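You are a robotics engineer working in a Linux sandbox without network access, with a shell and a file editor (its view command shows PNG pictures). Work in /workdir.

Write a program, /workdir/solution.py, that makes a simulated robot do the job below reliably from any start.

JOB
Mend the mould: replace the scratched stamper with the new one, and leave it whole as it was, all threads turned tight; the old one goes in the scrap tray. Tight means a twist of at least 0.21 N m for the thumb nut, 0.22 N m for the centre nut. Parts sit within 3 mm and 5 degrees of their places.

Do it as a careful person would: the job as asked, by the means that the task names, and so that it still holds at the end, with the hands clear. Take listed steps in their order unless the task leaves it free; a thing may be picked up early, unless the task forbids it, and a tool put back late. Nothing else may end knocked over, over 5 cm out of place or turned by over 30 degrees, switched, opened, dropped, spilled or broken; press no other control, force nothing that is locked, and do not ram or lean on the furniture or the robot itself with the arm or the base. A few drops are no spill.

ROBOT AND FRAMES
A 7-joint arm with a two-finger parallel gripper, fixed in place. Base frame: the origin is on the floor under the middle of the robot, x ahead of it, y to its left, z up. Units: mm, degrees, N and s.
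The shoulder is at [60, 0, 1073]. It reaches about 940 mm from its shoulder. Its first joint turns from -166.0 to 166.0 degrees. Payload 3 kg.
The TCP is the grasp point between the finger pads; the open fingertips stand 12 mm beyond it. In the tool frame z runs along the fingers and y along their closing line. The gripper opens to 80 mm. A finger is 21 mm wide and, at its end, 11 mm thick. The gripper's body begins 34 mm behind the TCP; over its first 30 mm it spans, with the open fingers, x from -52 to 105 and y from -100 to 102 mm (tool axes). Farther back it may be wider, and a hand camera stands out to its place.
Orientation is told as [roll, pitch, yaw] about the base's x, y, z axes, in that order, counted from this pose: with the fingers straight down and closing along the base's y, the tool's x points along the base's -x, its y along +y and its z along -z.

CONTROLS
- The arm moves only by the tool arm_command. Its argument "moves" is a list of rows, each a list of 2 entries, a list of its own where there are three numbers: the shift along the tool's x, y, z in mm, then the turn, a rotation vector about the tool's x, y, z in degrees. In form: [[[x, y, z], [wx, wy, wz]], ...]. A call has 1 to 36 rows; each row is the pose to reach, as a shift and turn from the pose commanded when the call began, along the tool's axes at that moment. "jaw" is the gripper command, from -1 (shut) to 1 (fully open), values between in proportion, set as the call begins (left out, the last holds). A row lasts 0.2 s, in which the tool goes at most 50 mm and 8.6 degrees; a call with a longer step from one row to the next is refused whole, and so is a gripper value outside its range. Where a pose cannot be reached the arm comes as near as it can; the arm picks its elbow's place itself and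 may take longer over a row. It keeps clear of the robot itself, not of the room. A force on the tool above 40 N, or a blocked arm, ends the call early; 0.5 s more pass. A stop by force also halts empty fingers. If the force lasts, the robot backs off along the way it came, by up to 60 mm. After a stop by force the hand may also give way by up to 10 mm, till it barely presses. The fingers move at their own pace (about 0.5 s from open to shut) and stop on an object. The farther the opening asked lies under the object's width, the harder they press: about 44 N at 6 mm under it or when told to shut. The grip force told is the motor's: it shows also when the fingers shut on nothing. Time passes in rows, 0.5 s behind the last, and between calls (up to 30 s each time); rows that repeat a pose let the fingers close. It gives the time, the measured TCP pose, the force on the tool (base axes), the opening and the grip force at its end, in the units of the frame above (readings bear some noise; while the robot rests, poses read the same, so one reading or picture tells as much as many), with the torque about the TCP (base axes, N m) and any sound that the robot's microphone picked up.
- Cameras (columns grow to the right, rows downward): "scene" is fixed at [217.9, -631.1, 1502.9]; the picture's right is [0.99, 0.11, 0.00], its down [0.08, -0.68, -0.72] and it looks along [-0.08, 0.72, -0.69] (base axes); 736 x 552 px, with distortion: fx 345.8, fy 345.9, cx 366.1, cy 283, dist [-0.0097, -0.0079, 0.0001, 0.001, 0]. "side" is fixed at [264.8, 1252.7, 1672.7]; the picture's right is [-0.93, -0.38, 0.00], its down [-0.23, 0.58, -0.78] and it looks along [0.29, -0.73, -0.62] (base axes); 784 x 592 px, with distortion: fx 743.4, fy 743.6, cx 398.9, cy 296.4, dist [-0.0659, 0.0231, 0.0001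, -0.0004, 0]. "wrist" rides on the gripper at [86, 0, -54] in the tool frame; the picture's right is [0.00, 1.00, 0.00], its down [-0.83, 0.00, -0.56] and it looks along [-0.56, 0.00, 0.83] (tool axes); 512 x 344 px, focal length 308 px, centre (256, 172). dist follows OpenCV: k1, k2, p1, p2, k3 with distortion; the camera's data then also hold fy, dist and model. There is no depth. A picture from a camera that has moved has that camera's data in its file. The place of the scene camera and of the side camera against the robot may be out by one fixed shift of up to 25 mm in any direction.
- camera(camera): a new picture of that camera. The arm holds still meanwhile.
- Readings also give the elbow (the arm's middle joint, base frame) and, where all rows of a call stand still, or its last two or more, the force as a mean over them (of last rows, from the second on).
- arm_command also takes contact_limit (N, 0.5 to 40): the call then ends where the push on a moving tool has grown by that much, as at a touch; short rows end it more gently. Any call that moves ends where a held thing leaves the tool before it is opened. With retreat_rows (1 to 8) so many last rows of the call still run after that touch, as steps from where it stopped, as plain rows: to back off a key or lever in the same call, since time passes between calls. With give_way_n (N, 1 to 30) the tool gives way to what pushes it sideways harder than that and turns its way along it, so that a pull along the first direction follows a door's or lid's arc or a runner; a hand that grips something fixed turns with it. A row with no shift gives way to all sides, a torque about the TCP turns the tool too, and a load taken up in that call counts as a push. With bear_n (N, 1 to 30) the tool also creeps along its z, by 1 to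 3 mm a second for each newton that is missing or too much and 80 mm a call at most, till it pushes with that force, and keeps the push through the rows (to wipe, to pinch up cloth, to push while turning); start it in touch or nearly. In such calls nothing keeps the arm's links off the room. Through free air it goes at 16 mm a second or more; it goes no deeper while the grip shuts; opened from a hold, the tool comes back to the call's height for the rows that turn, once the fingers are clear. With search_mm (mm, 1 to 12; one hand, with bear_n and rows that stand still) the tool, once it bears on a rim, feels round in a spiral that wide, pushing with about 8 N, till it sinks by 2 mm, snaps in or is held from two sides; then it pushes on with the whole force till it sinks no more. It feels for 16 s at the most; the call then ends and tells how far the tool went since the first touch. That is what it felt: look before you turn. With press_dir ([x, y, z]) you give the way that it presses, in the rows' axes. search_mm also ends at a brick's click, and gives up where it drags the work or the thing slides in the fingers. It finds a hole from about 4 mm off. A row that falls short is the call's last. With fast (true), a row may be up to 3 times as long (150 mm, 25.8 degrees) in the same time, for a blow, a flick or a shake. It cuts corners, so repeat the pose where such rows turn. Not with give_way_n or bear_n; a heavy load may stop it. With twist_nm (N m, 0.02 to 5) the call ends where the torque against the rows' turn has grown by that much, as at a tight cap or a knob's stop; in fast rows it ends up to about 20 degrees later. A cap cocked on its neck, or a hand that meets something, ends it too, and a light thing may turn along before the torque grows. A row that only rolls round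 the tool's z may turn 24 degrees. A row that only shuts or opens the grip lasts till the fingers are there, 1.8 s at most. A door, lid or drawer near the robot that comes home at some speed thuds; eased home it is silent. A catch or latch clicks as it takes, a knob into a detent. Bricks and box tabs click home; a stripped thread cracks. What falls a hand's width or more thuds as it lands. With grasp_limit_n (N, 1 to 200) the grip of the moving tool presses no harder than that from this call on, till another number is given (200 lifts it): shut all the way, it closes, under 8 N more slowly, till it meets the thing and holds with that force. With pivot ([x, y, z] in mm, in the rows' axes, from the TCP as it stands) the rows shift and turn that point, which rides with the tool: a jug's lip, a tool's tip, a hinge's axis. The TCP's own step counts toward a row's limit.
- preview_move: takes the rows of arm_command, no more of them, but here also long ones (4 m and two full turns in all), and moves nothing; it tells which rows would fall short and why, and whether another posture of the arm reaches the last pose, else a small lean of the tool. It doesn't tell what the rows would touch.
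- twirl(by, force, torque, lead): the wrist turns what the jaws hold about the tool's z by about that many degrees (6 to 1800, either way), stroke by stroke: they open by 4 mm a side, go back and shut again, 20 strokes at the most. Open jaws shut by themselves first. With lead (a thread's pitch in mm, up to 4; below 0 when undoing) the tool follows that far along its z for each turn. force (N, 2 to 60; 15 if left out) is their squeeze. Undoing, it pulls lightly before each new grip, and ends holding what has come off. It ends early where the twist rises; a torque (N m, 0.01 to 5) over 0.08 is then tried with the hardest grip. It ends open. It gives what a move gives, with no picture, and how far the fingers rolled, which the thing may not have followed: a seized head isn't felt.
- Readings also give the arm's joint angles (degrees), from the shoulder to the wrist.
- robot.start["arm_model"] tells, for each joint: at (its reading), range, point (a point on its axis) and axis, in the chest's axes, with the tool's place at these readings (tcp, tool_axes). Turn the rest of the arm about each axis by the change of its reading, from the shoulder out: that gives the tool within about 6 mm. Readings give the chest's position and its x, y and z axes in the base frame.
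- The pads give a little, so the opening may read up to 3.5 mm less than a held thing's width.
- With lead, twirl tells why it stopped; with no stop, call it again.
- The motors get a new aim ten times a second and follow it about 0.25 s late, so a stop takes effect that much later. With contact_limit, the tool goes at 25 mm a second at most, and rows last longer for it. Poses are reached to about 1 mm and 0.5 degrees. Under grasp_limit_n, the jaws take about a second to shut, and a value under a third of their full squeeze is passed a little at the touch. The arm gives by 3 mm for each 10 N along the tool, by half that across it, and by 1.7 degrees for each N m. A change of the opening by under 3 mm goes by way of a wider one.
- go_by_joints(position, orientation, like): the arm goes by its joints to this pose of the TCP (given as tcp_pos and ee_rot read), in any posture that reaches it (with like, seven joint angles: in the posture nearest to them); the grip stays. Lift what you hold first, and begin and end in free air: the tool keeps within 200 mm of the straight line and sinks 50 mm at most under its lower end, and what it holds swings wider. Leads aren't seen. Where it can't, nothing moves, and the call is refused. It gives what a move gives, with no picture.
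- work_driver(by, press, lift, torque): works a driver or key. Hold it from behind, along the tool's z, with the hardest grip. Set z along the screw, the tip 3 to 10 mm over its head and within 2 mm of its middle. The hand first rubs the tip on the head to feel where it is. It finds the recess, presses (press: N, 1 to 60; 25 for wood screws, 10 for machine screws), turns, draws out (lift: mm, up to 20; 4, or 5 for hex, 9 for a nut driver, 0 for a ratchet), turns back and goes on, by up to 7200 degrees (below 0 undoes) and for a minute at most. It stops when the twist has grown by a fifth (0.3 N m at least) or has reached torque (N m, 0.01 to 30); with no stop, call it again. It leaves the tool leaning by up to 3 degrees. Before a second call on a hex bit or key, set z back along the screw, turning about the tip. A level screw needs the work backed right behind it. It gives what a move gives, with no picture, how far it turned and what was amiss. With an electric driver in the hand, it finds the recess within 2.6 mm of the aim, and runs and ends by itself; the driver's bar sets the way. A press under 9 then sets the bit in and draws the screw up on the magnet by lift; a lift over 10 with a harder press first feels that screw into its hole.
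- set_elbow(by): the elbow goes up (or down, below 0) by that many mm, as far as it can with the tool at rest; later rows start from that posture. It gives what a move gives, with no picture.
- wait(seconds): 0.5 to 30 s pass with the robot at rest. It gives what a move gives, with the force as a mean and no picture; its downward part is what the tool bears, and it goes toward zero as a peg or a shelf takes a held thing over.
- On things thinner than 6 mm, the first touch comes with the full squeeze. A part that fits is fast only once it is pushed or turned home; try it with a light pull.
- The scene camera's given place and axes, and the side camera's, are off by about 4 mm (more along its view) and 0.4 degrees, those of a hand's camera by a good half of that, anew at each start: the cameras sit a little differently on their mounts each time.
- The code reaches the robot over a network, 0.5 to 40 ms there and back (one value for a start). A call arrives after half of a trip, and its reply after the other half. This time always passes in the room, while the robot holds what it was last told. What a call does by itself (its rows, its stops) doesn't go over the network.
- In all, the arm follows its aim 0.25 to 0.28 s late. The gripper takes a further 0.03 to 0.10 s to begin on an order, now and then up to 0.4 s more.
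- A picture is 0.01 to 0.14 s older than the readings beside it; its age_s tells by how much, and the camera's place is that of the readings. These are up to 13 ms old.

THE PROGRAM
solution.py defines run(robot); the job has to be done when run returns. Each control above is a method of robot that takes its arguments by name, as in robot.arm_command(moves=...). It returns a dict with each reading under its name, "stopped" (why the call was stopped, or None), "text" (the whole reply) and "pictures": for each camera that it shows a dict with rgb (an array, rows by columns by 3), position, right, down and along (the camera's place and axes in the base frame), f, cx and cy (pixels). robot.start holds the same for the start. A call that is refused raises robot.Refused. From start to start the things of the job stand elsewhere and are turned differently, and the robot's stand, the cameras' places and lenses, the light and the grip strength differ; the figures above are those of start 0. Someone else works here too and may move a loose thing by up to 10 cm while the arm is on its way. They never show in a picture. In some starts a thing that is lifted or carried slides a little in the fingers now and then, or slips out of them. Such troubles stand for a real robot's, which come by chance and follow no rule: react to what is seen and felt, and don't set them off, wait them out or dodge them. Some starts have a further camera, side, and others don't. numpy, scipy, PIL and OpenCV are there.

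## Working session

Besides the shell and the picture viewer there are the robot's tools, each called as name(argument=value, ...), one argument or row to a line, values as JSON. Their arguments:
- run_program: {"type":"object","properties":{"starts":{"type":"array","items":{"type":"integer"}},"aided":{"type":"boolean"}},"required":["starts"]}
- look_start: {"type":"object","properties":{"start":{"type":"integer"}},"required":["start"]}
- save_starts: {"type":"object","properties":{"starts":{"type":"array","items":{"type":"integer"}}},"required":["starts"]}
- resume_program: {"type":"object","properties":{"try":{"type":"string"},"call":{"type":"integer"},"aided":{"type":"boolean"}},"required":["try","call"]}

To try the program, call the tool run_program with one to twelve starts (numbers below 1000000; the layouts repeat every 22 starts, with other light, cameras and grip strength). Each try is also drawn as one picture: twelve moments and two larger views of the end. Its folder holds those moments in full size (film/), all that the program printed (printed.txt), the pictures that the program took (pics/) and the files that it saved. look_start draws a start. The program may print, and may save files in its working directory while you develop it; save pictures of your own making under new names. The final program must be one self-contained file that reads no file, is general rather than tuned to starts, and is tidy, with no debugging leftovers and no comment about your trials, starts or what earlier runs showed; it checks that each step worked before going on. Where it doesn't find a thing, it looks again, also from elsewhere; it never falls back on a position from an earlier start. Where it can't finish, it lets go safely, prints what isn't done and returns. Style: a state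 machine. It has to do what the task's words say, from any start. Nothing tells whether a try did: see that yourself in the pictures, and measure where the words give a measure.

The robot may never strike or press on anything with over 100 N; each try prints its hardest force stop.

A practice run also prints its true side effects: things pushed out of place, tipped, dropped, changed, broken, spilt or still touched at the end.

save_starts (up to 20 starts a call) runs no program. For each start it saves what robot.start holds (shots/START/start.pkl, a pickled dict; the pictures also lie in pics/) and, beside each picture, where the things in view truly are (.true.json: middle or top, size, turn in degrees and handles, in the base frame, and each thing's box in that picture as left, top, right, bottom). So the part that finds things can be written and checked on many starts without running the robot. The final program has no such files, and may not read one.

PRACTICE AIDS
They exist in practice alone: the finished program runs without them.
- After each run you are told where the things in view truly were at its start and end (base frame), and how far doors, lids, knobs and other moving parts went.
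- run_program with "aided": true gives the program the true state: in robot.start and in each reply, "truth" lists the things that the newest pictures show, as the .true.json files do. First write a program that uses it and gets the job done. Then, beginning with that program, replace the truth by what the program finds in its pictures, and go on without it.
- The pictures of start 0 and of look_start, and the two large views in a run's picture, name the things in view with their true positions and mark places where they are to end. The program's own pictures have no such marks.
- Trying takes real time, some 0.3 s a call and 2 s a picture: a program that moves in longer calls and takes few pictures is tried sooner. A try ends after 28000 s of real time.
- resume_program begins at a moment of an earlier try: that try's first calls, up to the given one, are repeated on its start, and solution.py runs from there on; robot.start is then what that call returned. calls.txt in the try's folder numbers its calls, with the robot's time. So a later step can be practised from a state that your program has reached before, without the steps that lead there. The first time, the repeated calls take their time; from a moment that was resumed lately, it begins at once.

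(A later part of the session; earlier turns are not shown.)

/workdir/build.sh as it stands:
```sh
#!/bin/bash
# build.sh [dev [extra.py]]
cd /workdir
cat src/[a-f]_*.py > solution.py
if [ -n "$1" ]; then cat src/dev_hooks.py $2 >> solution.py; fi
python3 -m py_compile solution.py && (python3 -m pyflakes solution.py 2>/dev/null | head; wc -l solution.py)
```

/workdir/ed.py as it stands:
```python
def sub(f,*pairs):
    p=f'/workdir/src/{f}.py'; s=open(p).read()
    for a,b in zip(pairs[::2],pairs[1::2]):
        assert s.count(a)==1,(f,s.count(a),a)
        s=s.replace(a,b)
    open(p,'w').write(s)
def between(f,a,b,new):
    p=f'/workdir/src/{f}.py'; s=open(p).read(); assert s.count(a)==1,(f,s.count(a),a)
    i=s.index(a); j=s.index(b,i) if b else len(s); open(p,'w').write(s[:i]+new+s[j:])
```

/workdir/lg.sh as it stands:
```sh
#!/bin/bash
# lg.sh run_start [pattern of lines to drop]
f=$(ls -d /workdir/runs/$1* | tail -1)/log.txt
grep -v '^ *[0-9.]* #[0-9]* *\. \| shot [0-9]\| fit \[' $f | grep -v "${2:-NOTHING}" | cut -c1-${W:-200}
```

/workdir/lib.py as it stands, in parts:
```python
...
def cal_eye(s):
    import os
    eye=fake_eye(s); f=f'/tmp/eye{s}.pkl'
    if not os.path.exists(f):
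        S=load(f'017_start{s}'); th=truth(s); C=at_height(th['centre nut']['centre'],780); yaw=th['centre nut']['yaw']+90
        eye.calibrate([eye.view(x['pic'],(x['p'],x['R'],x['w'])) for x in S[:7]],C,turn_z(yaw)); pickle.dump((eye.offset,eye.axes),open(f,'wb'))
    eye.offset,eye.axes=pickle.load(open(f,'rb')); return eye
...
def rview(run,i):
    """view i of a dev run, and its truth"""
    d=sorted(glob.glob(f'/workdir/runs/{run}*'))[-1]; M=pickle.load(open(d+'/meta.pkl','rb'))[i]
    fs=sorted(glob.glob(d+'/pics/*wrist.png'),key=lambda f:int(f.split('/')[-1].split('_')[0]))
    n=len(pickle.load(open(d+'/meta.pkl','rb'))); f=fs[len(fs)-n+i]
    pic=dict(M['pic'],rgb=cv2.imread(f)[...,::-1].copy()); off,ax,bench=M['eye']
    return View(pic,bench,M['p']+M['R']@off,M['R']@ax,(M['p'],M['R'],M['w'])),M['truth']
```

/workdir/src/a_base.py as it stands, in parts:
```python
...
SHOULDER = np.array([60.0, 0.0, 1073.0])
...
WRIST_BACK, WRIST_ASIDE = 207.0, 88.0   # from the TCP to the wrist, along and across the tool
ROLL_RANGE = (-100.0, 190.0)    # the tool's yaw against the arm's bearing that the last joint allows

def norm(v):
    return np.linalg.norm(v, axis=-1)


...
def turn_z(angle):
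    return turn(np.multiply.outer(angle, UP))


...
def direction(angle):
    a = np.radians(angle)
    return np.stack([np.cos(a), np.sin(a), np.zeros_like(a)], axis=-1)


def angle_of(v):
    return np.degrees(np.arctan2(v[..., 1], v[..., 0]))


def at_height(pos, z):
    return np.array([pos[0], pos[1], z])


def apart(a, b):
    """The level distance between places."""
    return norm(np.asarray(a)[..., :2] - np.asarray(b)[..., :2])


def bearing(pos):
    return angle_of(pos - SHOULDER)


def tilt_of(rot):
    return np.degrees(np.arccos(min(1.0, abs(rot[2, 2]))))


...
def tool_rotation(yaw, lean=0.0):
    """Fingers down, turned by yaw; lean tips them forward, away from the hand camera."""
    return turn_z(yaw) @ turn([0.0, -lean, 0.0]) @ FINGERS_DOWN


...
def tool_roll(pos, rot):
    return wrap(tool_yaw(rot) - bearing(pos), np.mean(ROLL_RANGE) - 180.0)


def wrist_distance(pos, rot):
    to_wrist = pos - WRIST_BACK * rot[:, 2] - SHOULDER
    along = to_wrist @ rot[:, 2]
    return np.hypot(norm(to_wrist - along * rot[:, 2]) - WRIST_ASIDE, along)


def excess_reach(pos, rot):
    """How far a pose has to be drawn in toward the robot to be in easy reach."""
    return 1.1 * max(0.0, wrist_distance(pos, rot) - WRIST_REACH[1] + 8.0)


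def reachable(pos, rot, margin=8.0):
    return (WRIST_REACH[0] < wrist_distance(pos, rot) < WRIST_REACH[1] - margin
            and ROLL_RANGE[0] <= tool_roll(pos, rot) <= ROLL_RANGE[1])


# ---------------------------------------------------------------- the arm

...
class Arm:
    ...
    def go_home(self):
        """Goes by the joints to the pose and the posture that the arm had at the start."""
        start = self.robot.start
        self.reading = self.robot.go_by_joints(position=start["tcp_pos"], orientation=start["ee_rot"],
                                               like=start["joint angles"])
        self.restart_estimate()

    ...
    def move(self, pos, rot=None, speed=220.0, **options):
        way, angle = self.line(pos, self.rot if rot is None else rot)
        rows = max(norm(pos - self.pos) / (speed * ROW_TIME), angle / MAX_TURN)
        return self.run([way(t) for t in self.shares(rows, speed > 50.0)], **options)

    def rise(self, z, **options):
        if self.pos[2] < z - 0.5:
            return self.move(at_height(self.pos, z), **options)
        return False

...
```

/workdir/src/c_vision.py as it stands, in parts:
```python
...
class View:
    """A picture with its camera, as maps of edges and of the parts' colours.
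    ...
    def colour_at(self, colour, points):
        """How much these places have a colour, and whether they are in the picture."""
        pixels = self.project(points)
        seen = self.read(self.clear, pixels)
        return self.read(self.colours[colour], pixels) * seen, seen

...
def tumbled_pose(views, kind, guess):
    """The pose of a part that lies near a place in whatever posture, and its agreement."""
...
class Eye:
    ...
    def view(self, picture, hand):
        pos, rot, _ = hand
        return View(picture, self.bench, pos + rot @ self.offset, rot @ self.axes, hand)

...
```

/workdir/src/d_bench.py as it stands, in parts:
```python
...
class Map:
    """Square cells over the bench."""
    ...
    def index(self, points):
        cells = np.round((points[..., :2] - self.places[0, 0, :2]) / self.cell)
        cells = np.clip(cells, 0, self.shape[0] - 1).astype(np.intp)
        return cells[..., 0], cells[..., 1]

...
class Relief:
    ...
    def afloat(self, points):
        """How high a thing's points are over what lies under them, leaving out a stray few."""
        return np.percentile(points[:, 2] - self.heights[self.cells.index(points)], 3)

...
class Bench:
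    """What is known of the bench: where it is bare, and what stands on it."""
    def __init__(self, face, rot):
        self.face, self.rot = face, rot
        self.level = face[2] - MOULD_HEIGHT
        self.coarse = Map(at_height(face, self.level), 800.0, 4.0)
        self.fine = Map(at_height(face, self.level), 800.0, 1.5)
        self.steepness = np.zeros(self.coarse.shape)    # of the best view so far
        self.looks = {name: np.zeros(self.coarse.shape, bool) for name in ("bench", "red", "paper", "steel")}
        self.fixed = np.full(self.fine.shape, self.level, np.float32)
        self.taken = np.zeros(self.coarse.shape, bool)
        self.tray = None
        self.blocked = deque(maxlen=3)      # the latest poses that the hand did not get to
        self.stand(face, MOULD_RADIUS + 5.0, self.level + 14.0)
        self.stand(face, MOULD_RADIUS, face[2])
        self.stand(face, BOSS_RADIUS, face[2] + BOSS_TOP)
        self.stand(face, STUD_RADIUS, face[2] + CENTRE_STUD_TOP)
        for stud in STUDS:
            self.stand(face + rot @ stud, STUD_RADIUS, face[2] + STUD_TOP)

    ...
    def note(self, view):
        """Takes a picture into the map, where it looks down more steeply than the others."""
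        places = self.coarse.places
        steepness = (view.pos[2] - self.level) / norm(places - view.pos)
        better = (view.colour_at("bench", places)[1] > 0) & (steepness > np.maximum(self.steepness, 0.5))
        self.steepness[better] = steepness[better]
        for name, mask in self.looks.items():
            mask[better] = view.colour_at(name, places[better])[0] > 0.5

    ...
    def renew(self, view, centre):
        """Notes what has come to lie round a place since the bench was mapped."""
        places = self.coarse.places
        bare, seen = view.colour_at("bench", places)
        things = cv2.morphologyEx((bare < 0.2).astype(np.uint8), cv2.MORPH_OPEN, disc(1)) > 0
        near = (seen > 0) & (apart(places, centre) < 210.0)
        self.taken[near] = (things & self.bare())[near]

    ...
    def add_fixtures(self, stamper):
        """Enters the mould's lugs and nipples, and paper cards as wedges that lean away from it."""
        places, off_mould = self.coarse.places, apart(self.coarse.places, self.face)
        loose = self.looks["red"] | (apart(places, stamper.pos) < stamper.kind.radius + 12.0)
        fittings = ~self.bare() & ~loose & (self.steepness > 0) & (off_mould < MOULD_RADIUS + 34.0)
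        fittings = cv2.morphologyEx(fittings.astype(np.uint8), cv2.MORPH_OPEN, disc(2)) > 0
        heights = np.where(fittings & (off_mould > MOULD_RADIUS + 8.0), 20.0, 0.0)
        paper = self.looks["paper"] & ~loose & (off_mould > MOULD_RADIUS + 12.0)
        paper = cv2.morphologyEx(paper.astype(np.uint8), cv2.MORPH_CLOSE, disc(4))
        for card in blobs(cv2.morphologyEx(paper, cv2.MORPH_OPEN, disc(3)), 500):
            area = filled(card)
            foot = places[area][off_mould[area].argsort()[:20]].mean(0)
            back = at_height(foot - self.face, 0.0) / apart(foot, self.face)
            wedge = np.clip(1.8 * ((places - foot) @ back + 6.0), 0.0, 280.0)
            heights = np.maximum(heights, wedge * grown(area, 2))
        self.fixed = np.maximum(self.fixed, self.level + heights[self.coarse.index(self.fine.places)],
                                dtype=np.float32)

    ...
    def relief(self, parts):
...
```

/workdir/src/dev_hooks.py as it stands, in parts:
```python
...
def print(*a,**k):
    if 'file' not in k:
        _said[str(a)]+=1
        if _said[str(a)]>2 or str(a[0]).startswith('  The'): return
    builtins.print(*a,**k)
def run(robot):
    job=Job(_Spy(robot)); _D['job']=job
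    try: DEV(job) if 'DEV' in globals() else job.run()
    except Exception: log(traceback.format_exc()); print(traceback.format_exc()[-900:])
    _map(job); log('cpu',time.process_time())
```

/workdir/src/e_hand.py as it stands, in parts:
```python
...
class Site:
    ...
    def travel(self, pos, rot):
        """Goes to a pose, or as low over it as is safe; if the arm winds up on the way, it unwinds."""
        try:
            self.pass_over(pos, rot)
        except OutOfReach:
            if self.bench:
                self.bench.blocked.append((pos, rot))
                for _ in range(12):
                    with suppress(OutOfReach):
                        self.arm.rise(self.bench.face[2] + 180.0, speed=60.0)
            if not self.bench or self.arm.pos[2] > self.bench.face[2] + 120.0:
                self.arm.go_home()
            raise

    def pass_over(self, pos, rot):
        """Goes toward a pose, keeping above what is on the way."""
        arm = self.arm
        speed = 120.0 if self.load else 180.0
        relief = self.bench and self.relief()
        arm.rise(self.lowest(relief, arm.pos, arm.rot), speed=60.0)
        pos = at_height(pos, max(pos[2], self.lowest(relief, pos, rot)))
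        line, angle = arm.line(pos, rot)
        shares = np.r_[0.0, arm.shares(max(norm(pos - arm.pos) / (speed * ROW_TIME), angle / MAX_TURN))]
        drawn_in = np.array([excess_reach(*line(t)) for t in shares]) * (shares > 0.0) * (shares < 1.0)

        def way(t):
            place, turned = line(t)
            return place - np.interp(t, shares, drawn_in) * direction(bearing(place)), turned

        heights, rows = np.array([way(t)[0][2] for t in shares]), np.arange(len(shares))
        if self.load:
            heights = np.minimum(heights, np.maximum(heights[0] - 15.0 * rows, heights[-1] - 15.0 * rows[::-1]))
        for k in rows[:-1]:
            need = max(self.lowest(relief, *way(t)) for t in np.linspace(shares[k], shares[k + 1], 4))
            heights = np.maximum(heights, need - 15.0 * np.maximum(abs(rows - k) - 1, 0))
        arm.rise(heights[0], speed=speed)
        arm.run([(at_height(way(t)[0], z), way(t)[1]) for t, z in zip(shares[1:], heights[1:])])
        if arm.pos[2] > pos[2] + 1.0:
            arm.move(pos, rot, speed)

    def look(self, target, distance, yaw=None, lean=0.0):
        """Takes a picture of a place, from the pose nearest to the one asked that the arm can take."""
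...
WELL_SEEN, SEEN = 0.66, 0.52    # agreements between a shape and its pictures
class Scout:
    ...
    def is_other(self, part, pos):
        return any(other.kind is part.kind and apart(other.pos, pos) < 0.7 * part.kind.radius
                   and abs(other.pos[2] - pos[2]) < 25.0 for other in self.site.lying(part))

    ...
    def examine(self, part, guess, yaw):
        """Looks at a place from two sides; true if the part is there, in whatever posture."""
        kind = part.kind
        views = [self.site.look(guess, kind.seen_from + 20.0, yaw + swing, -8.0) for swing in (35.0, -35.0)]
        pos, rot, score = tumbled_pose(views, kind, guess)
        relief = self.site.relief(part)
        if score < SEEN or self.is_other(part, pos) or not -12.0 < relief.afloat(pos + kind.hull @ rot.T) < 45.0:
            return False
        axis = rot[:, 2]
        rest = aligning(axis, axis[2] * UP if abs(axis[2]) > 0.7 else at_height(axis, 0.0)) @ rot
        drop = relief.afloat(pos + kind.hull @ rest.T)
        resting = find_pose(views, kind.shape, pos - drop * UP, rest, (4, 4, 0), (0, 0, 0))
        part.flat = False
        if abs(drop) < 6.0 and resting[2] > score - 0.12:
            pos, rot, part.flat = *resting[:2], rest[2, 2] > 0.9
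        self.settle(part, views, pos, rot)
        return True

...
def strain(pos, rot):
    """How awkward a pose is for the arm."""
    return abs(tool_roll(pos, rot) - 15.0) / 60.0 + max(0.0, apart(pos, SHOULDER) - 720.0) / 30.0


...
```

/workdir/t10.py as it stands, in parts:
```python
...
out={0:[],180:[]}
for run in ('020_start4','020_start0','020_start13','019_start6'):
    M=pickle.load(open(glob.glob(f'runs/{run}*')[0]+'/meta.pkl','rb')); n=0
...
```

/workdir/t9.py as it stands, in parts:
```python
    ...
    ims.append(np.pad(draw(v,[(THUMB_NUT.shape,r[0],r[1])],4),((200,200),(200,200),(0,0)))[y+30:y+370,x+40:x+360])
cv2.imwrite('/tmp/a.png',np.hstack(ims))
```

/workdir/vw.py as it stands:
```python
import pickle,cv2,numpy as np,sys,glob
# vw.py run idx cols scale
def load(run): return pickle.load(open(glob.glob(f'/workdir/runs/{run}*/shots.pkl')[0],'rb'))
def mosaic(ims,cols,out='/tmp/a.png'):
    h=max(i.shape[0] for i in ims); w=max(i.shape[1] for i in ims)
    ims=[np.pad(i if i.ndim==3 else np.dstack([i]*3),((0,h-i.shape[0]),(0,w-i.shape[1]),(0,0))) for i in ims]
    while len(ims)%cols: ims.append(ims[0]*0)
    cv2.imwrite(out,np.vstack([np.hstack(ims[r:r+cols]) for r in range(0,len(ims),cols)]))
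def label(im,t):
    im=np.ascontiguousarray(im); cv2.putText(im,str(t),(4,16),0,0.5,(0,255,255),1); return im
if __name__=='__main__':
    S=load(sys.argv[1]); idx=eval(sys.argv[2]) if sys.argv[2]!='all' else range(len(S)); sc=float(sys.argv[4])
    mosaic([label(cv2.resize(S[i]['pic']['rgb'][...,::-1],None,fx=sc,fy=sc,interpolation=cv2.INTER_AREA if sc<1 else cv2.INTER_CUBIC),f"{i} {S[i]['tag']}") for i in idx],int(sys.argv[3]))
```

```bash
cd /workdir && cat > sh.py <<'E'
# sh.py cols scale run:idx[:x,y,half] ...
from lib import *
cols,sc=int(sys.argv[1]),float(sys.argv[2]); ims=[]
for a in sys.argv[3:]:
    run,idx=a.split(':')[:2]
    for i in map(int,idx.split(',')):
        v,T=rview(run,i); im=v.picture['rgb'][...,::-1].copy()
        if a.count(':')>1: im=im[40:300,126:386]
        im=cv2.resize(im,None,fx=sc,fy=sc,interpolation=cv2.INTER_CUBIC if sc>1 else cv2.INTER_AREA)
        cv2.putText(im,f'{run[4:]}:{i}',(4,16),0,0.5,(0,255,255),1); ims.append(im)
while len(ims)%cols: ims.append(ims[0]*0)
cv2.imwrite('/tmp/a.png',np.vstack([np.hstack(ims[r:r+cols]) for r in range(0,len(ims),cols)]))
E
python3 sh.py 5 1.3 022_start21:21,22,23,27,28:c 022_start9:38,39,47,48:c 022_start4:23:c
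```

```text
(no output)
```

View /tmp/a.png

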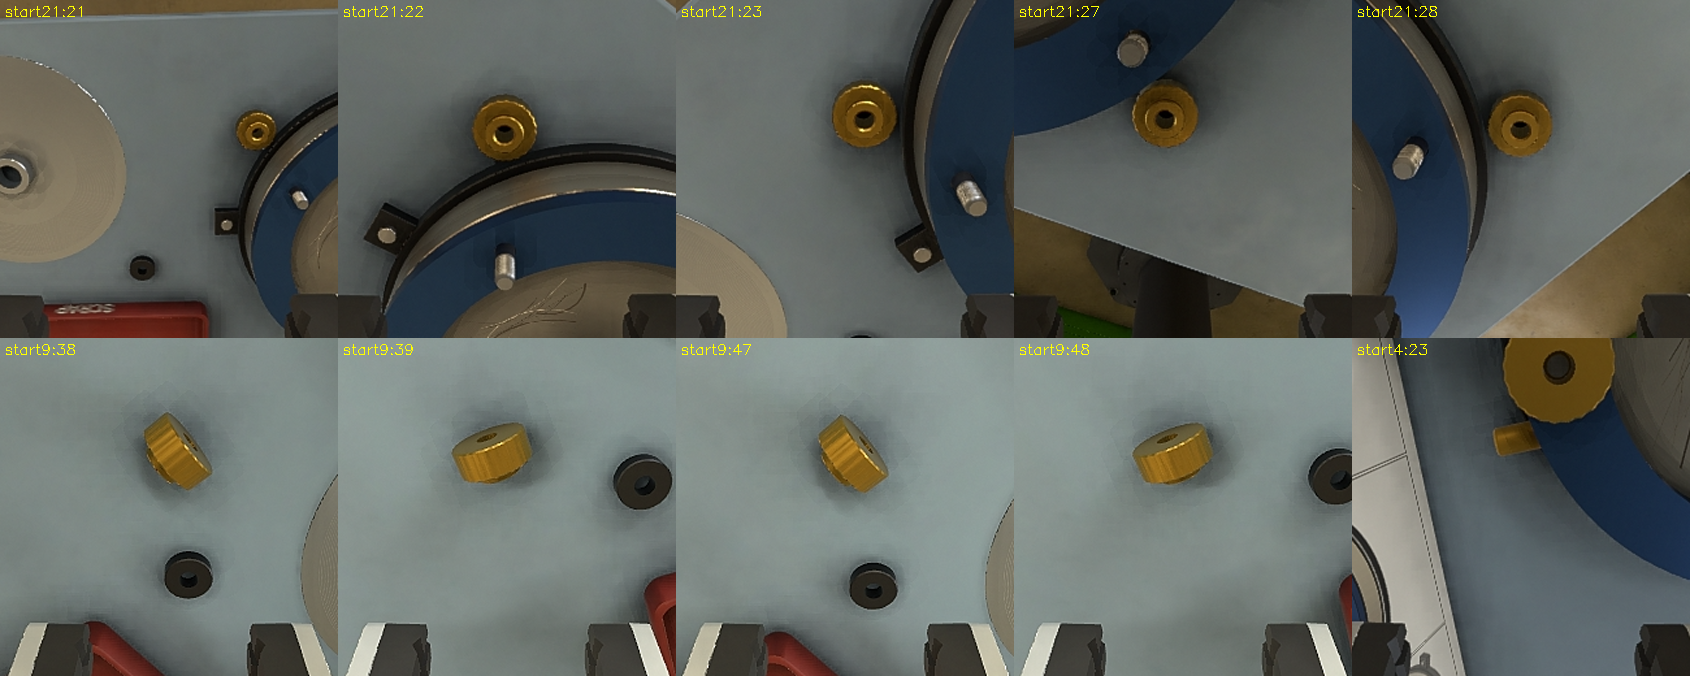

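```bash
cd /workdir && cat > t13.py <<'E'
from lib import *
ims=[]
for run in ['022_start21','022_start4','022_start9','020_start0']:
    M=pickle.load(open(glob.glob(f'runs/{run}')[0]+'/meta.pkl','rb'))
    V=[rview(run,i) for i in range(11)]
    off,ax,be=M[10]['eye']
    V=[View(v.picture,be,v.hand[0]+v.hand[1]@off,v.hand[1]@ax,v.hand) for v,_ in V]
    cn=[t for t in M[0]['truth'] if t['name']=='centre nut'][0]; face=at_height(cn['centre'],780)
    b=Bench(face,turn_z(cn['yaw']+90)); fine=Map(at_height(face,740),190,1.5); ever=np.zeros(fine.shape)
    for v in V: b.note(v); ever+=v.colour_at('bench',fine.places)[0]>.5
    bare=b.bare()[b.coarse.index(fine.places)]
    im=np.zeros(fine.shape+(3,),np.uint8); im[...,0]=bare*255; im[...,1]=(ever>=1)*120+(ever>=2)*120
    im[abs(apart(fine.places,face)-123)<.8]=(0,0,255); im[abs(apart(fine.places,face)-152)<.8]=(0,0,255)
    ims.append(cv2.resize(im,None,fx=1.8,fy=1.8,interpolation=0))
cv2.imwrite('/tmp/a.png',np.hstack(ims))
E
python3 t13.py
```

```text
(no output)
```

View /tmp/a.png

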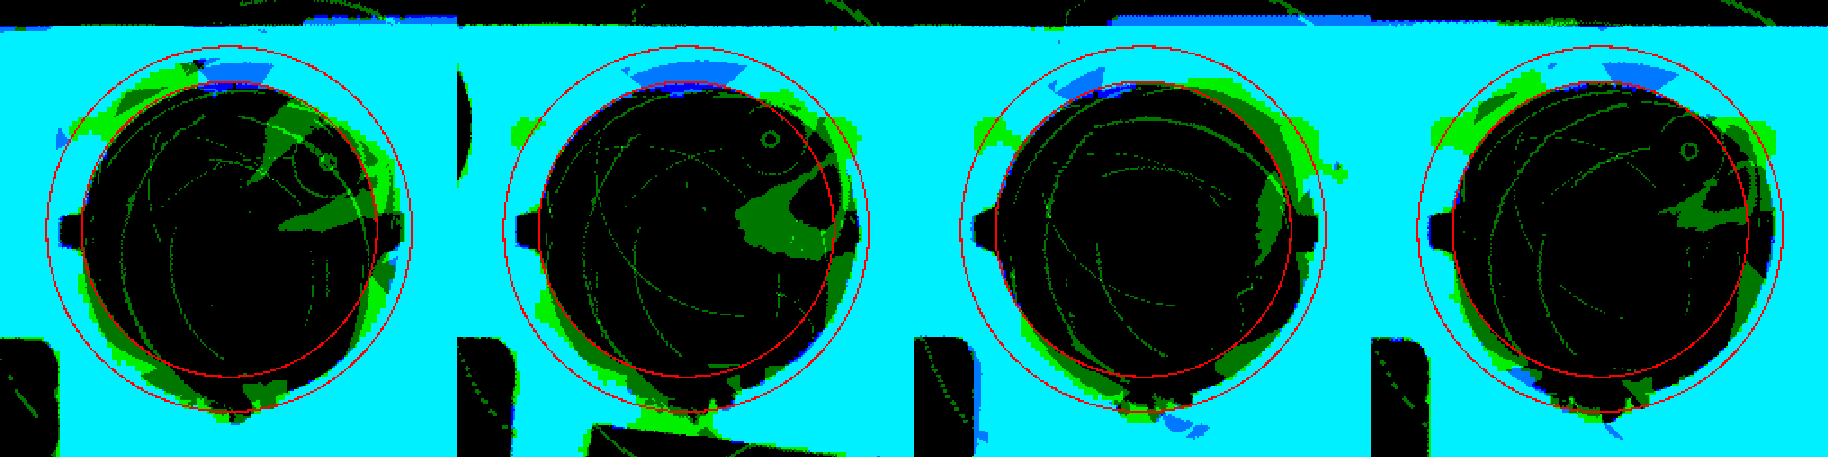

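```bash
cd /workdir && python3 - <<'E'
from ed import *
sub('d_bench','''        self.fixed = np.full(''','''        self.ever_bare = np.zeros(self.coarse.shape, bool)
        self.fixed = np.full(''',
'''        better = (view.colour_at("bench", places)[1] > 0) & (steepness > np.maximum(self.steepness, 0.5))
''','''        bare, seen = view.colour_at("bench", places)
        self.ever_bare |= bare > 0.5
        better = (seen > 0) & (steepness > np.maximum(self.steepness, 0.5))
''','''        fittings = ~self.bare() & ~loose''','''        fittings = ~self.ever_bare & ~loose''')
between('a_base','def wrist_distance(pos, rot):','def excess_reach','''def wrist_distance(pos, rot):
    to_wrist = pos - WRIST_BACK * rot[:, 2] - SHOULDER
    along = to_wrist @ rot[:, 2]
    return np.hypot(norm(to_wrist - along * rot[:, 2]) - WRIST_ASIDE, along)


def wrist_bend(pos, rot):
    """The angle from the forearm down to the tool, in the arm's plane with the elbow up."""
    to_wrist = pos - WRIST_BACK * rot[:, 2] - SHOULDER
    pitch = np.arctan2(-rot[2, 2], rot[:, 2] @ direction(angle_of(to_wrist)))
    out, down = norm(to_wrist[:2]) - WRIST_ASIDE * np.sin(pitch), WRIST_ASIDE * np.cos(pitch) - to_wrist[2]
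    span = np.hypot(out, down)
    at_wrist = np.arccos(np.clip((span ** 2 + FOREARM ** 2 - UPPER_ARM ** 2) / (2 * span * FOREARM), -1.0, 1.0))
    return np.degrees(pitch - np.arctan2(down, out) - at_wrist) - FOREARM_KINK


''')
sub('a_base','''            and ROLL_RANGE[0] <= tool_roll(pos, rot) <= ROLL_RANGE[1])''','''            and ROLL_RANGE[0] <= tool_roll(pos, rot) <= ROLL_RANGE[1]
            and wrist_bend(pos, rot) > np.interp(tilt_of(rot), (25.0, 50.0), LEAST_BEND))''',
'ROLL_RANGE = (','UPPER_ARM, FOREARM, FOREARM_KINK = 326.6, 392.8, 12.1\nLEAST_BEND = (-22.0, 5.0)       # of the wrist, with the tool steep and with it leaning far\nROLL_RANGE = (')
between('e_hand','''        try:
            self.pass_over(pos, rot)''','''    def pass_over''','''        try:
            self.pass_over(pos, rot)
        except OutOfReach:
            if self.bench:
                self.bench.blocked.append((pos, rot))
                self.unwind()
            raise

    def unwind(self):
        """Rises, sets the tool upright, and goes by the joints to the posture of the start."""
        arm, high = self.arm, self.bench.face[2] + 180.0
        for _ in range(12):
            with suppress(OutOfReach):
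                arm.rise(high - 5.0, speed=60.0)
        if arm.pos[2] > high - 60.0:
            with suppress(OutOfReach):
                arm.move(arm.pos, tool_rotation(bearing(arm.pos)))
            with suppress(self.robot.Refused):
                arm.go_home()

''')
sub('e_hand','''        pos, rot, score = tumbled_pose(views, kind, guess)
''','''        pos, rot, score = tumbled_pose(views, kind, guess)
        if kind.small and score > SEEN - 0.1 and abs(rot[2, 2]) < 0.9 and not self.is_other(part, pos):
            views += [self.site.look(pos, kind.seen_from, angle_of(rot[:, 2]) + swing, -12.0) for swing in (90, -90)]
            pos, rot, score = tumbled_pose(views, kind, pos)
''','''        if score < SEEN or self.is_other(part, pos) or not -12.0 < relief.afloat(pos + kind.hull @ rot.T) < 45.0:
''','''        if score < SEEN or self.is_other(part, pos) or not -24.0 < relief.afloat(pos + kind.hull @ rot.T) < 45.0:
''',
'''    return abs(tool_roll(pos, rot) - 15.0) / 60.0 + max(0.0, apart(pos, SHOULDER) - 720.0) / 30.0''',
'''    return (abs(tool_roll(pos, rot) - 15.0) / 60.0 + max(0.0, apart(pos, SHOULDER) - 720.0) / 30.0
            + max(0.0, 15.0 - wrist_bend(pos, rot)) / 15.0)''')
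E
python3 - <<'E'
import sys; sys.path.insert(0,'/workdir')
from lib import *
print(wrist_bend(np.array([404.2,307.6,1061.8]),tool_rotation(0)), wrist_bend(np.array([485,341,797.]),tool_rotation(-164.4,-43.6)))
for r in (300,350,450,550,700,790):
    print(r,[round(wrist_bend(np.array([60+r,0,753.]),tool_rotation(0,l))) for l in (-50,-20,0,20,27,42,50)])
E
```

```text
58.45187743168234 -37.92582343511307
300 [64, 25, -6, -45, -59, -87, -99]
350 [70, 30, 0, -36, -50, -77, -89]
450 [81, 41, 11, -22, -34, -59, -71]
550 [97, 52, 21, -10, -22, -45, -57]
700 [119, 76, 40, 8, -3, -25, -36]
790 [120, 91, 61, 22, 11, -12, -22]
```

```bash
cd /workdir && sed -i 's/print(traceback.format_exc()\[-900:\])/print(traceback.format_exc()[-200:])/' src/dev_hooks.py && ./build.sh dev dev3.py
```

```text
2124 solution.py
```

run_program(
  starts=[4,9,12,21],
  aided=true,
)

```text
start 4: the program ran to its end; ended at 697 s after 383 calls; force stops 0; side effects: none; picture: runs/023_start4/film.png
truly, at the start (base frame, mm): stamper middle [432.0, 129.0, 746.0], turned -24.0 degrees; clamp ring middle [518.0, 400.0, 786.0], turned -90.0 degrees; thick washer middle [622.0, 400.0, 795.0], turned -90.0 degrees; thick washer middle [466.0, 490.0, 795.0], turned -90.0 degrees; thick washer middle [466.0, 310.0, 795.0], turned -90.0 degrees; thumb nut middle [622.0, 400.0, 807.0], turned -90.0 degrees; thumb nut middle [466.0, 490.0, 807.0], turned -90.0 degrees; thumb nut middle [466.0, 310.0, 807.0], turned -90.0 degrees; centre nut middle [518.0, 400.0, 801.0], turned -90.0 degrees; scratched stamper middle [518.0, 400.0, 786.0], turned -90.0 degrees; scrap tray top [720.0, 135.0, 744.0], turned -90.0 degrees
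truly, at the end (base frame, mm): stamper middle [432.0, 129.0, 746.0], turned -24.0 degrees; clamp ring middle [518.0, 400.0, 786.0], turned -90.0 degrees; thick washer middle [622.0, 400.0, 795.0], turned -90.0 degrees; thick washer middle [466.0, 490.0, 795.0], turned -90.0 degrees; thick washer middle [550.0, 31.0, 744.0], turned -151.0 degrees; thumb nut middle [622.0, 400.0, 807.0], turned -90.0 degrees; thumb nut middle [466.0, 490.0, 807.0], turned -90.0 degrees; thumb nut middle [493.0, -8.0, 748.0], turned -30.0 degrees; centre nut middle [518.0, 400.0, 801.0], turned -90.0 degrees; scratched stamper middle [518.0, 400.0, 786.0], turned -90.0 degrees; scrap tray top [721.0, 135.0, 744.0], turned -90.0 degrees; scrap tray middle [721.0, 135.0, 751.0], turned -90.0 degrees
T the part has slipped out of the fingers

start 9: the program ran to its end; ended at 485 s after 232 calls; force stops 0; side effects: die nut2 on the floor; picture: runs/023_start9/film.png
truly, at the start (base frame, mm): stamper middle [380.0, 264.0, 746.0], turned 171.0 degrees; clamp ring middle [468.0, 550.0, 786.0], turned -90.0 degrees; thick washer middle [572.0, 550.0, 795.0], turned -90.0 degrees; thick washer middle [416.0, 640.0, 795.0], turned -90.0 degrees; thick washer middle [416.0, 460.0, 795.0], turned -90.0 degrees; thumb nut middle [572.0, 550.0, 807.0], turned -90.0 degrees; thumb nut middle [416.0, 640.0, 807.0], turned -90.0 degrees; thumb nut middle [416.0, 460.0, 807.0], turned -90.0 degrees; centre nut middle [468.0, 550.0, 801.0], turned -90.0 degrees; scratched stamper middle [468.0, 550.0, 786.0], turned -90.0 degrees; scrap tray top [670.0, 285.0, 744.0], turned -90.0 degrees; scrap tray middle [670.0, 285.0, 751.0], turned -90.0 degrees
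truly, at the end (base frame, mm): stamper middle [380.0, 264.0, 746.0], turned 171.0 degrees; clamp ring middle [468.0, 550.0, 786.0], turned -90.0 degrees; thick washer middle [572.0, 550.0, 795.0], turned -90.0 degrees; thick washer middle [416.0, 640.0, 795.0], turned -90.0 degrees; thick washer middle [516.0, 283.0, 744.0], turned -90.0 degrees; thumb nut middle [572.0, 550.0, 807.0], turned -90.0 degrees; thumb nut middle [416.0, 640.0, 807.0], turned -90.0 degrees; thumb nut middle [-388.0, 690.0, 15.0], turned 161.0 degrees; centre nut middle [468.0, 550.0, 801.0], turned -90.0 degrees; scratched stamper middle [468.0, 550.0, 786.0], turned -90.0 degrees; scrap tray top [670.0, 285.0, 744.0], turned -90.0 degrees
in g
    try: r=f(self,*a,**k)
           ~^^^^^^^^^^^^^
  File "solution.py", line 1218, in locate
    raise GiveUp(f"the {part.name} was not found")
<run_path>.GiveUp: the thumb nut 3 was not found

start 12: the program ran to its end; ended at 799 s after 421 calls; force stops 0; side effects: none; picture: runs/023_start12/film.png
truly, at the start (base frame, mm): stamper middle [570.0, 32.0, 746.0], turned -88.0 degrees; clamp ring middle [618.0, 350.0, 786.0], turned -90.0 degrees; thick washer middle [722.0, 350.0, 795.0], turned -90.0 degrees; thick washer middle [566.0, 440.0, 795.0], turned -90.0 degrees; thick washer middle [566.0, 260.0, 795.0], turned -90.0 degrees; thumb nut middle [722.0, 350.0, 807.0], turned -90.0 degrees; thumb nut middle [566.0, 440.0, 807.0], turned -90.0 degrees; thumb nut middle [566.0, 260.0, 807.0], turned -90.0 degrees; centre nut middle [618.0, 350.0, 801.0], turned -90.0 degrees; scratched stamper middle [618.0, 350.0, 786.0], turned -90.0 degrees; scrap tray top [820.0, 85.0, 744.0], turned -90.0 degrees
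truly, at the end (base frame, mm): stamper middle [570.0, 32.0, 746.0], turned -88.0 degrees; clamp ring middle [618.0, 350.0, 786.0], turned -90.0 degrees; thick washer middle [722.0, 350.0, 795.0], turned -90.0 degrees; thick washer middle [566.0, 440.0, 795.0], turned -90.0 degrees; thick washer middle [525.0, 158.0, 744.0], turned -138.0 degrees; thumb nut middle [722.0, 350.0, 807.0], turned -90.0 degrees; thumb nut middle [566.0, 440.0, 807.0], turned -90.0 degrees; thumb nut middle [661.0, 147.0, 748.0], turned 133.0 degrees; centre nut middle [618.0, 350.0, 801.0], turned -90.0 degrees; scratched stamper middle [618.0, 350.0, 786.0], turned -90.0 degrees; scrap tray top [820.0, 85.0, 744.0], turned -90.0 degrees; scrap tray middle [820.0, 85.0, 751.0], turned -90.0 degrees; leaflet middle [924.0, 481.0, 873.0], turned -85.0 degrees
T the fingers met something on their way down

start 21: the program ran to its end; ended at 1042 s after 440 calls; force stops 0; side effects: none; picture: runs/023_start21/film.png
truly, at the start (base frame, mm): stamper middle [616.0, 39.0, 746.0], turned 167.0 degrees; clamp ring middle [668.0, 350.0, 786.0], turned -90.0 degrees; thick washer middle [772.0, 350.0, 795.0], turned -90.0 degrees; thick washer middle [616.0, 440.0, 795.0], turned -90.0 degrees; thick washer middle [616.0, 260.0, 795.0], turned -90.0 degrees; thumb nut middle [772.0, 350.0, 807.0], turned -90.0 degrees; thumb nut middle [616.0, 440.0, 807.0], turned -90.0 degrees; thumb nut middle [616.0, 260.0, 807.0], turned -90.0 degrees; centre nut middle [668.0, 350.0, 801.0], turned -90.0 degrees; scratched stamper middle [668.0, 350.0, 786.0], turned -90.0 degrees; scrap tray top [870.0, 85.0, 744.0], turned -90.0 degrees
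truly, at the end (base frame, mm): stamper middle [616.0, 39.0, 746.0], turned 167.0 degrees; clamp ring middle [668.0, 350.0, 786.0], turned -90.0 degrees; thick washer middle [772.0, 350.0, 795.0], turned -90.0 degrees; thick washer middle [616.0, 440.0, 795.0], turned -90.0 degrees; thick washer middle [552.0, 169.0, 744.0], turned -90.0 degrees; thumb nut middle [772.0, 350.0, 807.0], turned -90.0 degrees; thumb nut middle [616.0, 440.0, 807.0], turned -90.0 degrees; thumb nut middle [704.0, 207.0, 755.0], turned 80.0 degrees; centre nut middle [668.0, 350.0, 801.0], turned -90.0 degrees; scratched stamper middle [668.0, 350.0, 786.0], turned -90.0 degrees; scrap tray top [870.0, 85.0, 744.0], turned -90.0 degrees; scrap tray middle [870.0, 85.0, 751.0], turned -90.0 degrees; leaflet middle [1017.0, 448.0, 873.0], turned -73.0 degrees
T the thumb nut 3 lies where the fingers cannot get at it
T the thumb nut 3 lies where the fingers cannot get at it
                                                                                                                             ~~~~~~^^^^^^^^^
TypeError: Value after * must be an iterable, not NoneType
```

```bash
cd /workdir; for s in 4 9 12 21; do echo == $s; W=120 ./lg.sh 023_start$s | grep 'DROP\|!!\|< examine' | awk '{c[$3$4$5]++; if ($5!="False" || c[$3$4$5]<3) print}' | cut -c8- | sed 's/  */ /g;s/flat //;s/< examine//'; done
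```

```text
== 4
#104 DROP 0 thumb nut 3
#126  True [554. 203.1 755. ] tilt 90.0 yaw 21.0 False ERR [0. 0.1 0. ] true tilt 90 yaw -159.0
#146  True [493. -19.8 748.5] tilt 0.0 yaw 0.0 True ERR [-0. 0.2 0.5] true tilt 0 yaw 43.0
#148 DROPPED END Stage.PARKED ERR [-0.6 1. 0.5] true tilt 0 yaw 43.0
#148 DROP 1 thumb nut 3
#164  True [498.3 68.4 749.5] tilt 180.0 yaw -179.8 False ERR [-0.7 -0.6 0.5] true tilt 180 yaw
#188  True [499.3 -11.9 755. ] tilt 90.0 yaw 75.4 False ERR [0.3 0.1 0. ] true tilt 90 yaw 76.0
#206  True [496.8 -15. 748.5] tilt 0.0 yaw -0.1 True ERR [-0.2 -1. 0.5] true tilt 0 yaw 17.0
#208 DROPPED END Stage.PARKED ERR [ 0.3 -0.9 0.5] true tilt 0 yaw 17.0
#208 DROP 2 thumb nut 3
#224  True [550.4 307.9 799.5] tilt 0.0 yaw -0.0 True ERR [ 0.4 -0.1 0.5] true tilt 0 yaw 35.0
#238 DROPPED END Stage.PARKED ERR [-0.2 -0.7 0.5] true tilt 0 yaw 50.0
#238 DROP 3 washer 3
#256  True [518.4 299.1 795.5] tilt 0.0 yaw -0.3 True ERR [0.4 0.1 0.5] true tilt 0 yaw -136.0
#270 DROPPED END Stage.PARKED ERR [-0.3 -0.1 0.5] true tilt 0 yaw -151.0
#270 DROP 4 thumb nut 3
#277 !! draw_up Dropped the part has slipped out of the fingers
#285  True [569.9 187.5 748.5] tilt 0.0 yaw -0.0 True ERR [-0.1 0.5 0.5] true tilt 0 yaw 44.0
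#302  True [442.6 346.5 799.5] tilt 0.0 yaw 0.0 True ERR [0.6 0.5 0.5] true tilt 0 yaw 86.0
#319 DROPPED END Stage.PARKED ERR [0.1 0.1 0.5] true tilt 0 yaw 86.0
#319 DROP 5 thumb nut 3
#334  True [448. 279.8 748.5] tilt 180.0 yaw -180.0 False ERR [-1. -0.2 0.5] true tilt 180 yaw
#362  True [499.8 -9.2 755. ] tilt 90.0 yaw 0.5 False ERR [-0.2 -0.2 -0. ] true tilt 90 yaw 1.0
#381  True [493.1 -8.2 748.5] tilt 0.0 yaw -0.0 True ERR [ 0.1 -0.2 0.5] true tilt 0 yaw -30.0
#383 DROPPED END Stage.PARKED ERR [-0.5 -0.3 0.5] true tilt 0 yaw -30.0
== 9
#102 DROP 0 thumb nut 3
#120  False [502.5 353. 850.3] tilt 92.0 yaw -143.4 False ERR [ -69.5 -197. 43.3] true tilt 0
#128  False [502.5 353. 850.3] tilt 92.0 yaw -143.4 False ERR [ -69.5 -197. 43.3] true tilt 0
#232 !! locate GiveUp the thumb nut 3 was not found
rded(drop); guarded(lambda: job.take_off(part)); guarded(lambda: job.scout.locate(part)); log('DROPPED END',part.
rded(drop); guarded(lambda: job.take_off(part)); guarded(lambda: job.scout.locate(part)); log('DROPPED END',part.
== 12
#101 DROP 0 thumb nut 3
#120  True [667.9 121.1 748.3] tilt 180.0 yaw 179.9 False ERR [-0.1 0.1 0.3] true tilt 180 yaw 
#145  True [666.6 -95.3 755.3] tilt 90.0 yaw 44.4 False ERR [-0.4 -0.3 0.3] true tilt 90 yaw 45.
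#165  True [669. -97. 748.3] tilt 0.0 yaw -0.3 True ERR [0. 0. 0.3] true tilt 0 yaw -34.0
#167 DROPPED END Stage.PARKED ERR [-0.9 0.6 0.3] true tilt 0 yaw -34.0
#167 DROP 1 thumb nut 3
#183  True [681.5 1.8 748.3] tilt 180.0 yaw -179.8 False ERR [-0.5 0.8 0.3] true tilt 180 yaw
#207  True [672. -94.2 754.8] tilt 90.0 yaw 33.0 False ERR [1. 0.8 0.8] true tilt 90 yaw -147.0
#226  True [ 674.7 -101.3 748.3] tilt 0.0 yaw -0.0 True ERR [-0.3 -0.3 0.3] true tilt 0 yaw 167
#228 DROPPED END Stage.PARKED ERR [ 0.7 -0.8 0.3] true tilt 0 yaw 167.0
#228 DROP 2 thumb nut 3
#244  True [595. 248.9 799.3] tilt 0.0 yaw -0.1 True ERR [-0. -0.1 0.3] true tilt 0 yaw -172.0
#258 DROPPED END Stage.PARKED ERR [0.7 0.1 0.3] true tilt 0 yaw -142.0
#258 DROP 3 washer 3
#263 !! take Trouble the fingers met something on their way down
#282  True [584.8 259.3 795.3] tilt 0.0 yaw -0.4 True ERR [0.8 0.3 0.3] true tilt 0 yaw -138.0
#303 DROPPED END Stage.PARKED ERR [0.6 0.1 0.3] true tilt 0 yaw -137.0
#303 DROP 4 thumb nut 3
#322  False [560. 250.2 832.9] tilt 30.0 yaw -63.4 False ERR [ 79. -11.8 77.9] true tilt 90 ya
#326  False [560. 250.2 832.9] tilt 30.0 yaw -63.4 False ERR [ 79. -11.8 77.9] true tilt 90 ya
#348  True [480.2 262.2 754.9] tilt 90.0 yaw -70.0 False ERR [-0.8 0.2 -0.1] true tilt 90 yaw 10
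#367  True [646.3 147.3 748.3] tilt 0.0 yaw 0.1 True ERR [-0.7 -0.7 0.3] true tilt 0 yaw 159.0
#369 DROPPED END Stage.PARKED ERR [-1.1 -0.7 0.3] true tilt 0 yaw 159.0
#369 DROP 5 thumb nut 3
#403  True [546.7 316.5 796.6] tilt 46.6 yaw -25.3 False ERR [0.7 0.5 2.6] true tilt 46 yaw 107.0
#421 DROPPED END Stage.PARKED ERR [-0.4 0.1 0.3] true tilt 0 yaw 133.0
== 21
#101 DROP 0 thumb nut 3
#120  False [710.8 146.2 848.4] tilt 92.0 yaw -170.1 False ERR [ 0.8 -1.8 93.4] true tilt 90 yaw 
#129  False [710.8 146.2 848.4] tilt 92.0 yaw -170.1 False ERR [ 0.8 -1.8 93.4] true tilt 90 yaw 
#147  True [710.8 147.8 754.7] tilt 90.0 yaw 12.1 False ERR [ 0.8 -0.2 -0.3] true tilt 90 yaw -16
#167  True [707.9 149.5 747.8] tilt 0.0 yaw 0.1 True ERR [-0.1 -0.5 -0.2] true tilt 0 yaw -128.0
#169 DROPPED END Stage.PARKED ERR [ 0.6 -1.5 -0.2] true tilt 0 yaw -128.0
#169 DROP 1 thumb nut 3
#212  True [704.1 206.8 754.3] tilt 90.0 yaw 79.6 False ERR [ 0.1 -0.2 -0.7] true tilt 90 yaw 80.
#212 !! park Trouble the thumb nut 3 lies where the fingers cannot get at it
#256  True [703.9 206.2 754.8] tilt 90.0 yaw 79.9 False ERR [-0.1 -0.8 -0.2] true tilt 90 yaw 80.
#256 !! park Trouble the thumb nut 3 lies where the fingers cannot get at it
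#314  True [703.8 206.1 754.8] tilt 90.0 yaw 79.7 False ERR [-0.2 -0.9 -0.2] true tilt 90 yaw 80.
#314 !! park Trouble the thumb nut 3 lies where the fingers cannot get at it
#368  True [703.6 206.6 754.8] tilt 90.0 yaw -99.3 False ERR [-0.4 -0.4 -0.2] true tilt 90 yaw 80
#368 !! park Trouble the thumb nut 3 lies where the fingers cannot get at it
#402  True [703.3 207.5 754.8] tilt 90.0 yaw -99.3 False ERR [-0.7 0.5 -0.2] true tilt 90 yaw 80
#402 DROPPED END Stage.LOOSE ERR [-0.7 0.5 -0.2] true tilt 90 yaw 80.0
#402 DROP 2 thumb nut 3
#440  True [703.9 206.6 754.3] tilt 90.0 yaw 81.1 False ERR [-0.1 -0.4 -0.7] true tilt 90 yaw 80.
rded(drop); guarded(lambda: job.take_off(part)); guarded(lambda: job.scout.locate(part)); log('DROPPED END',part.
```

```bash
cd /workdir && awk '/ #1(1[2-9]|2[0-9]|3[0-9]|4[0-7]) /' runs/023_start21/log.txt | grep -v ' \. ' | awk '/fit/{s=s" "$NF; next} {if(s)print "   fits",s; s=""; print}' | cut -c1-200
```

```text
 203.2 #114  > locate thumb nut 3
 208.5 #116   shot 21
 208.5 #116   > guesses thumb nut 3 _
 208.5 #116   < guesses ([761.3 334.7 822.8] [797.3 385.7 767.8] [812.3 409.7 747.8]) 
 208.5 #116   > examine thumb nut 3 [761.3 334.7 822.8] 12.65
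 211.0 #118    shot 22
 213.8 #120    shot 23
   fits  0.91 0.72
 213.8 #120   < examine False [710.8 146.2 848.4] tilt 92.0 yaw -170.1 flat False ERR [ 0.8 -1.8 93.4] true tilt 90 yaw -168.0
 213.8 #120   > examine thumb nut 3 [797.3 385.7 767.8] 12.65
 217.6 #122    shot 24
 220.5 #124    shot 25
   fits  0.29 0.33 0.33 0.26 0.45 0.42 0.36 0.29 0.35 0.37 0.32 0.40 0.46 0.32 0.28 0.30 0.35 0.27 0.26 0.37 0.36
 231.6 #126    shot 26
 235.4 #129    shot 27
   fits  0.18 0.17 0.25 0.23 0.26 0.24 0.21 0.21 0.24 0.23 0.18 0.19 0.21 0.22 0.24 0.25 0.21 0.26 0.19 0.22 0.23
 235.4 #129   < examine False [710.8 146.2 848.4] tilt 92.0 yaw -170.1 flat False ERR [ 0.8 -1.8 93.4] true tilt 90 yaw -168.0
 235.4 #129   > examine thumb nut 3 [812.3 409.7 747.8] 12.65
 250.5 #131    shot 28
 251.6 #133    shot 29
   fits  0.17 0.10 0.15 0.04 0.09 0.17 0.05 0.03 0.21 0.19 0.04 0.23 0.23 0.18 0.04 0.03 0.10 0.04 0.05 0.21 0.20
 251.6 #133   < examine False [710.8 146.2 848.4] tilt 92.0 yaw -170.1 flat False ERR [ 0.8 -1.8 93.4] true tilt 90 yaw -168.0
 261.8 #135   shot 30
 261.8 #135   > guesses thumb nut 3 _
 261.8 #135   < guesses ([573.5 505.9 747.8] [705.5 148.9 747.8] [789.5 316.9 767.8]) 
 261.8 #135   > examine thumb nut 3 [573.5 505.9 747.8] -197.34
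 265.4 #137    shot 31
 268.2 #139    shot 32
   fits  0.00 0.00 0.01 0.01 0.01 0.01 0.00 0.01 0.01 0.01 0.00 0.01 0.00 0.00 0.01 0.01 0.01 0.01 0.00 0.01 0.01
 268.2 #139   < examine False [710.8 146.2 848.4] tilt 92.0 yaw -170.1 flat False ERR [ 0.8 -1.8 93.4] true tilt 90 yaw -168.0
 268.2 #139   > examine thumb nut 3 [705.5 148.9 747.8] -197.34
 276.1 #141    shot 33
 279.1 #143    shot 34
   fits  0.29 0.33 0.70 0.74 0.33 0.41 0.65 0.66 0.31 0.40 0.66 0.32 0.32 0.47 0.29 0.29 0.52 0.33 0.43 0.33 0.65
 287.6 #145    shot 35
 293.2 #147    shot 36
   fits  0.28 0.34 0.59 0.57 0.30 0.28 0.64 0.67 0.29 0.32 0.70 0.34 0.30 0.46 0.29 0.31 0.46 0.31 0.42 0.31 0.64 0.62
 293.2 #147   < examine True [710.8 147.8 754.7] tilt 90.0 yaw 12.1 flat False ERR [ 0.8 -0.2 -0.3] true tilt 90 yaw -168.0
 293.2 #147  < locate None [710.8 147.8 754.7] tilt 90.0 yaw 12.1 flat False ERR [ 0.8 -0.2 -0.3] true tilt 90 yaw -168.0
 293.2 #147  > park thumb nut 3
 293.2 #147   > choose_spot thumb nut 3
 293.2 #147   < choose_spot [708.4 145.7 739.8] 
 293.2 #147   > rough_grasp thumb nut 3
 293.2 #147   < rough_grasp ([709.6 153.3 761.7] yaw-258/20 42.0) 
 293.2 #147   > take thumb nut 3 [709.6 153.3 761.7] yaw-258/20 42.0
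```

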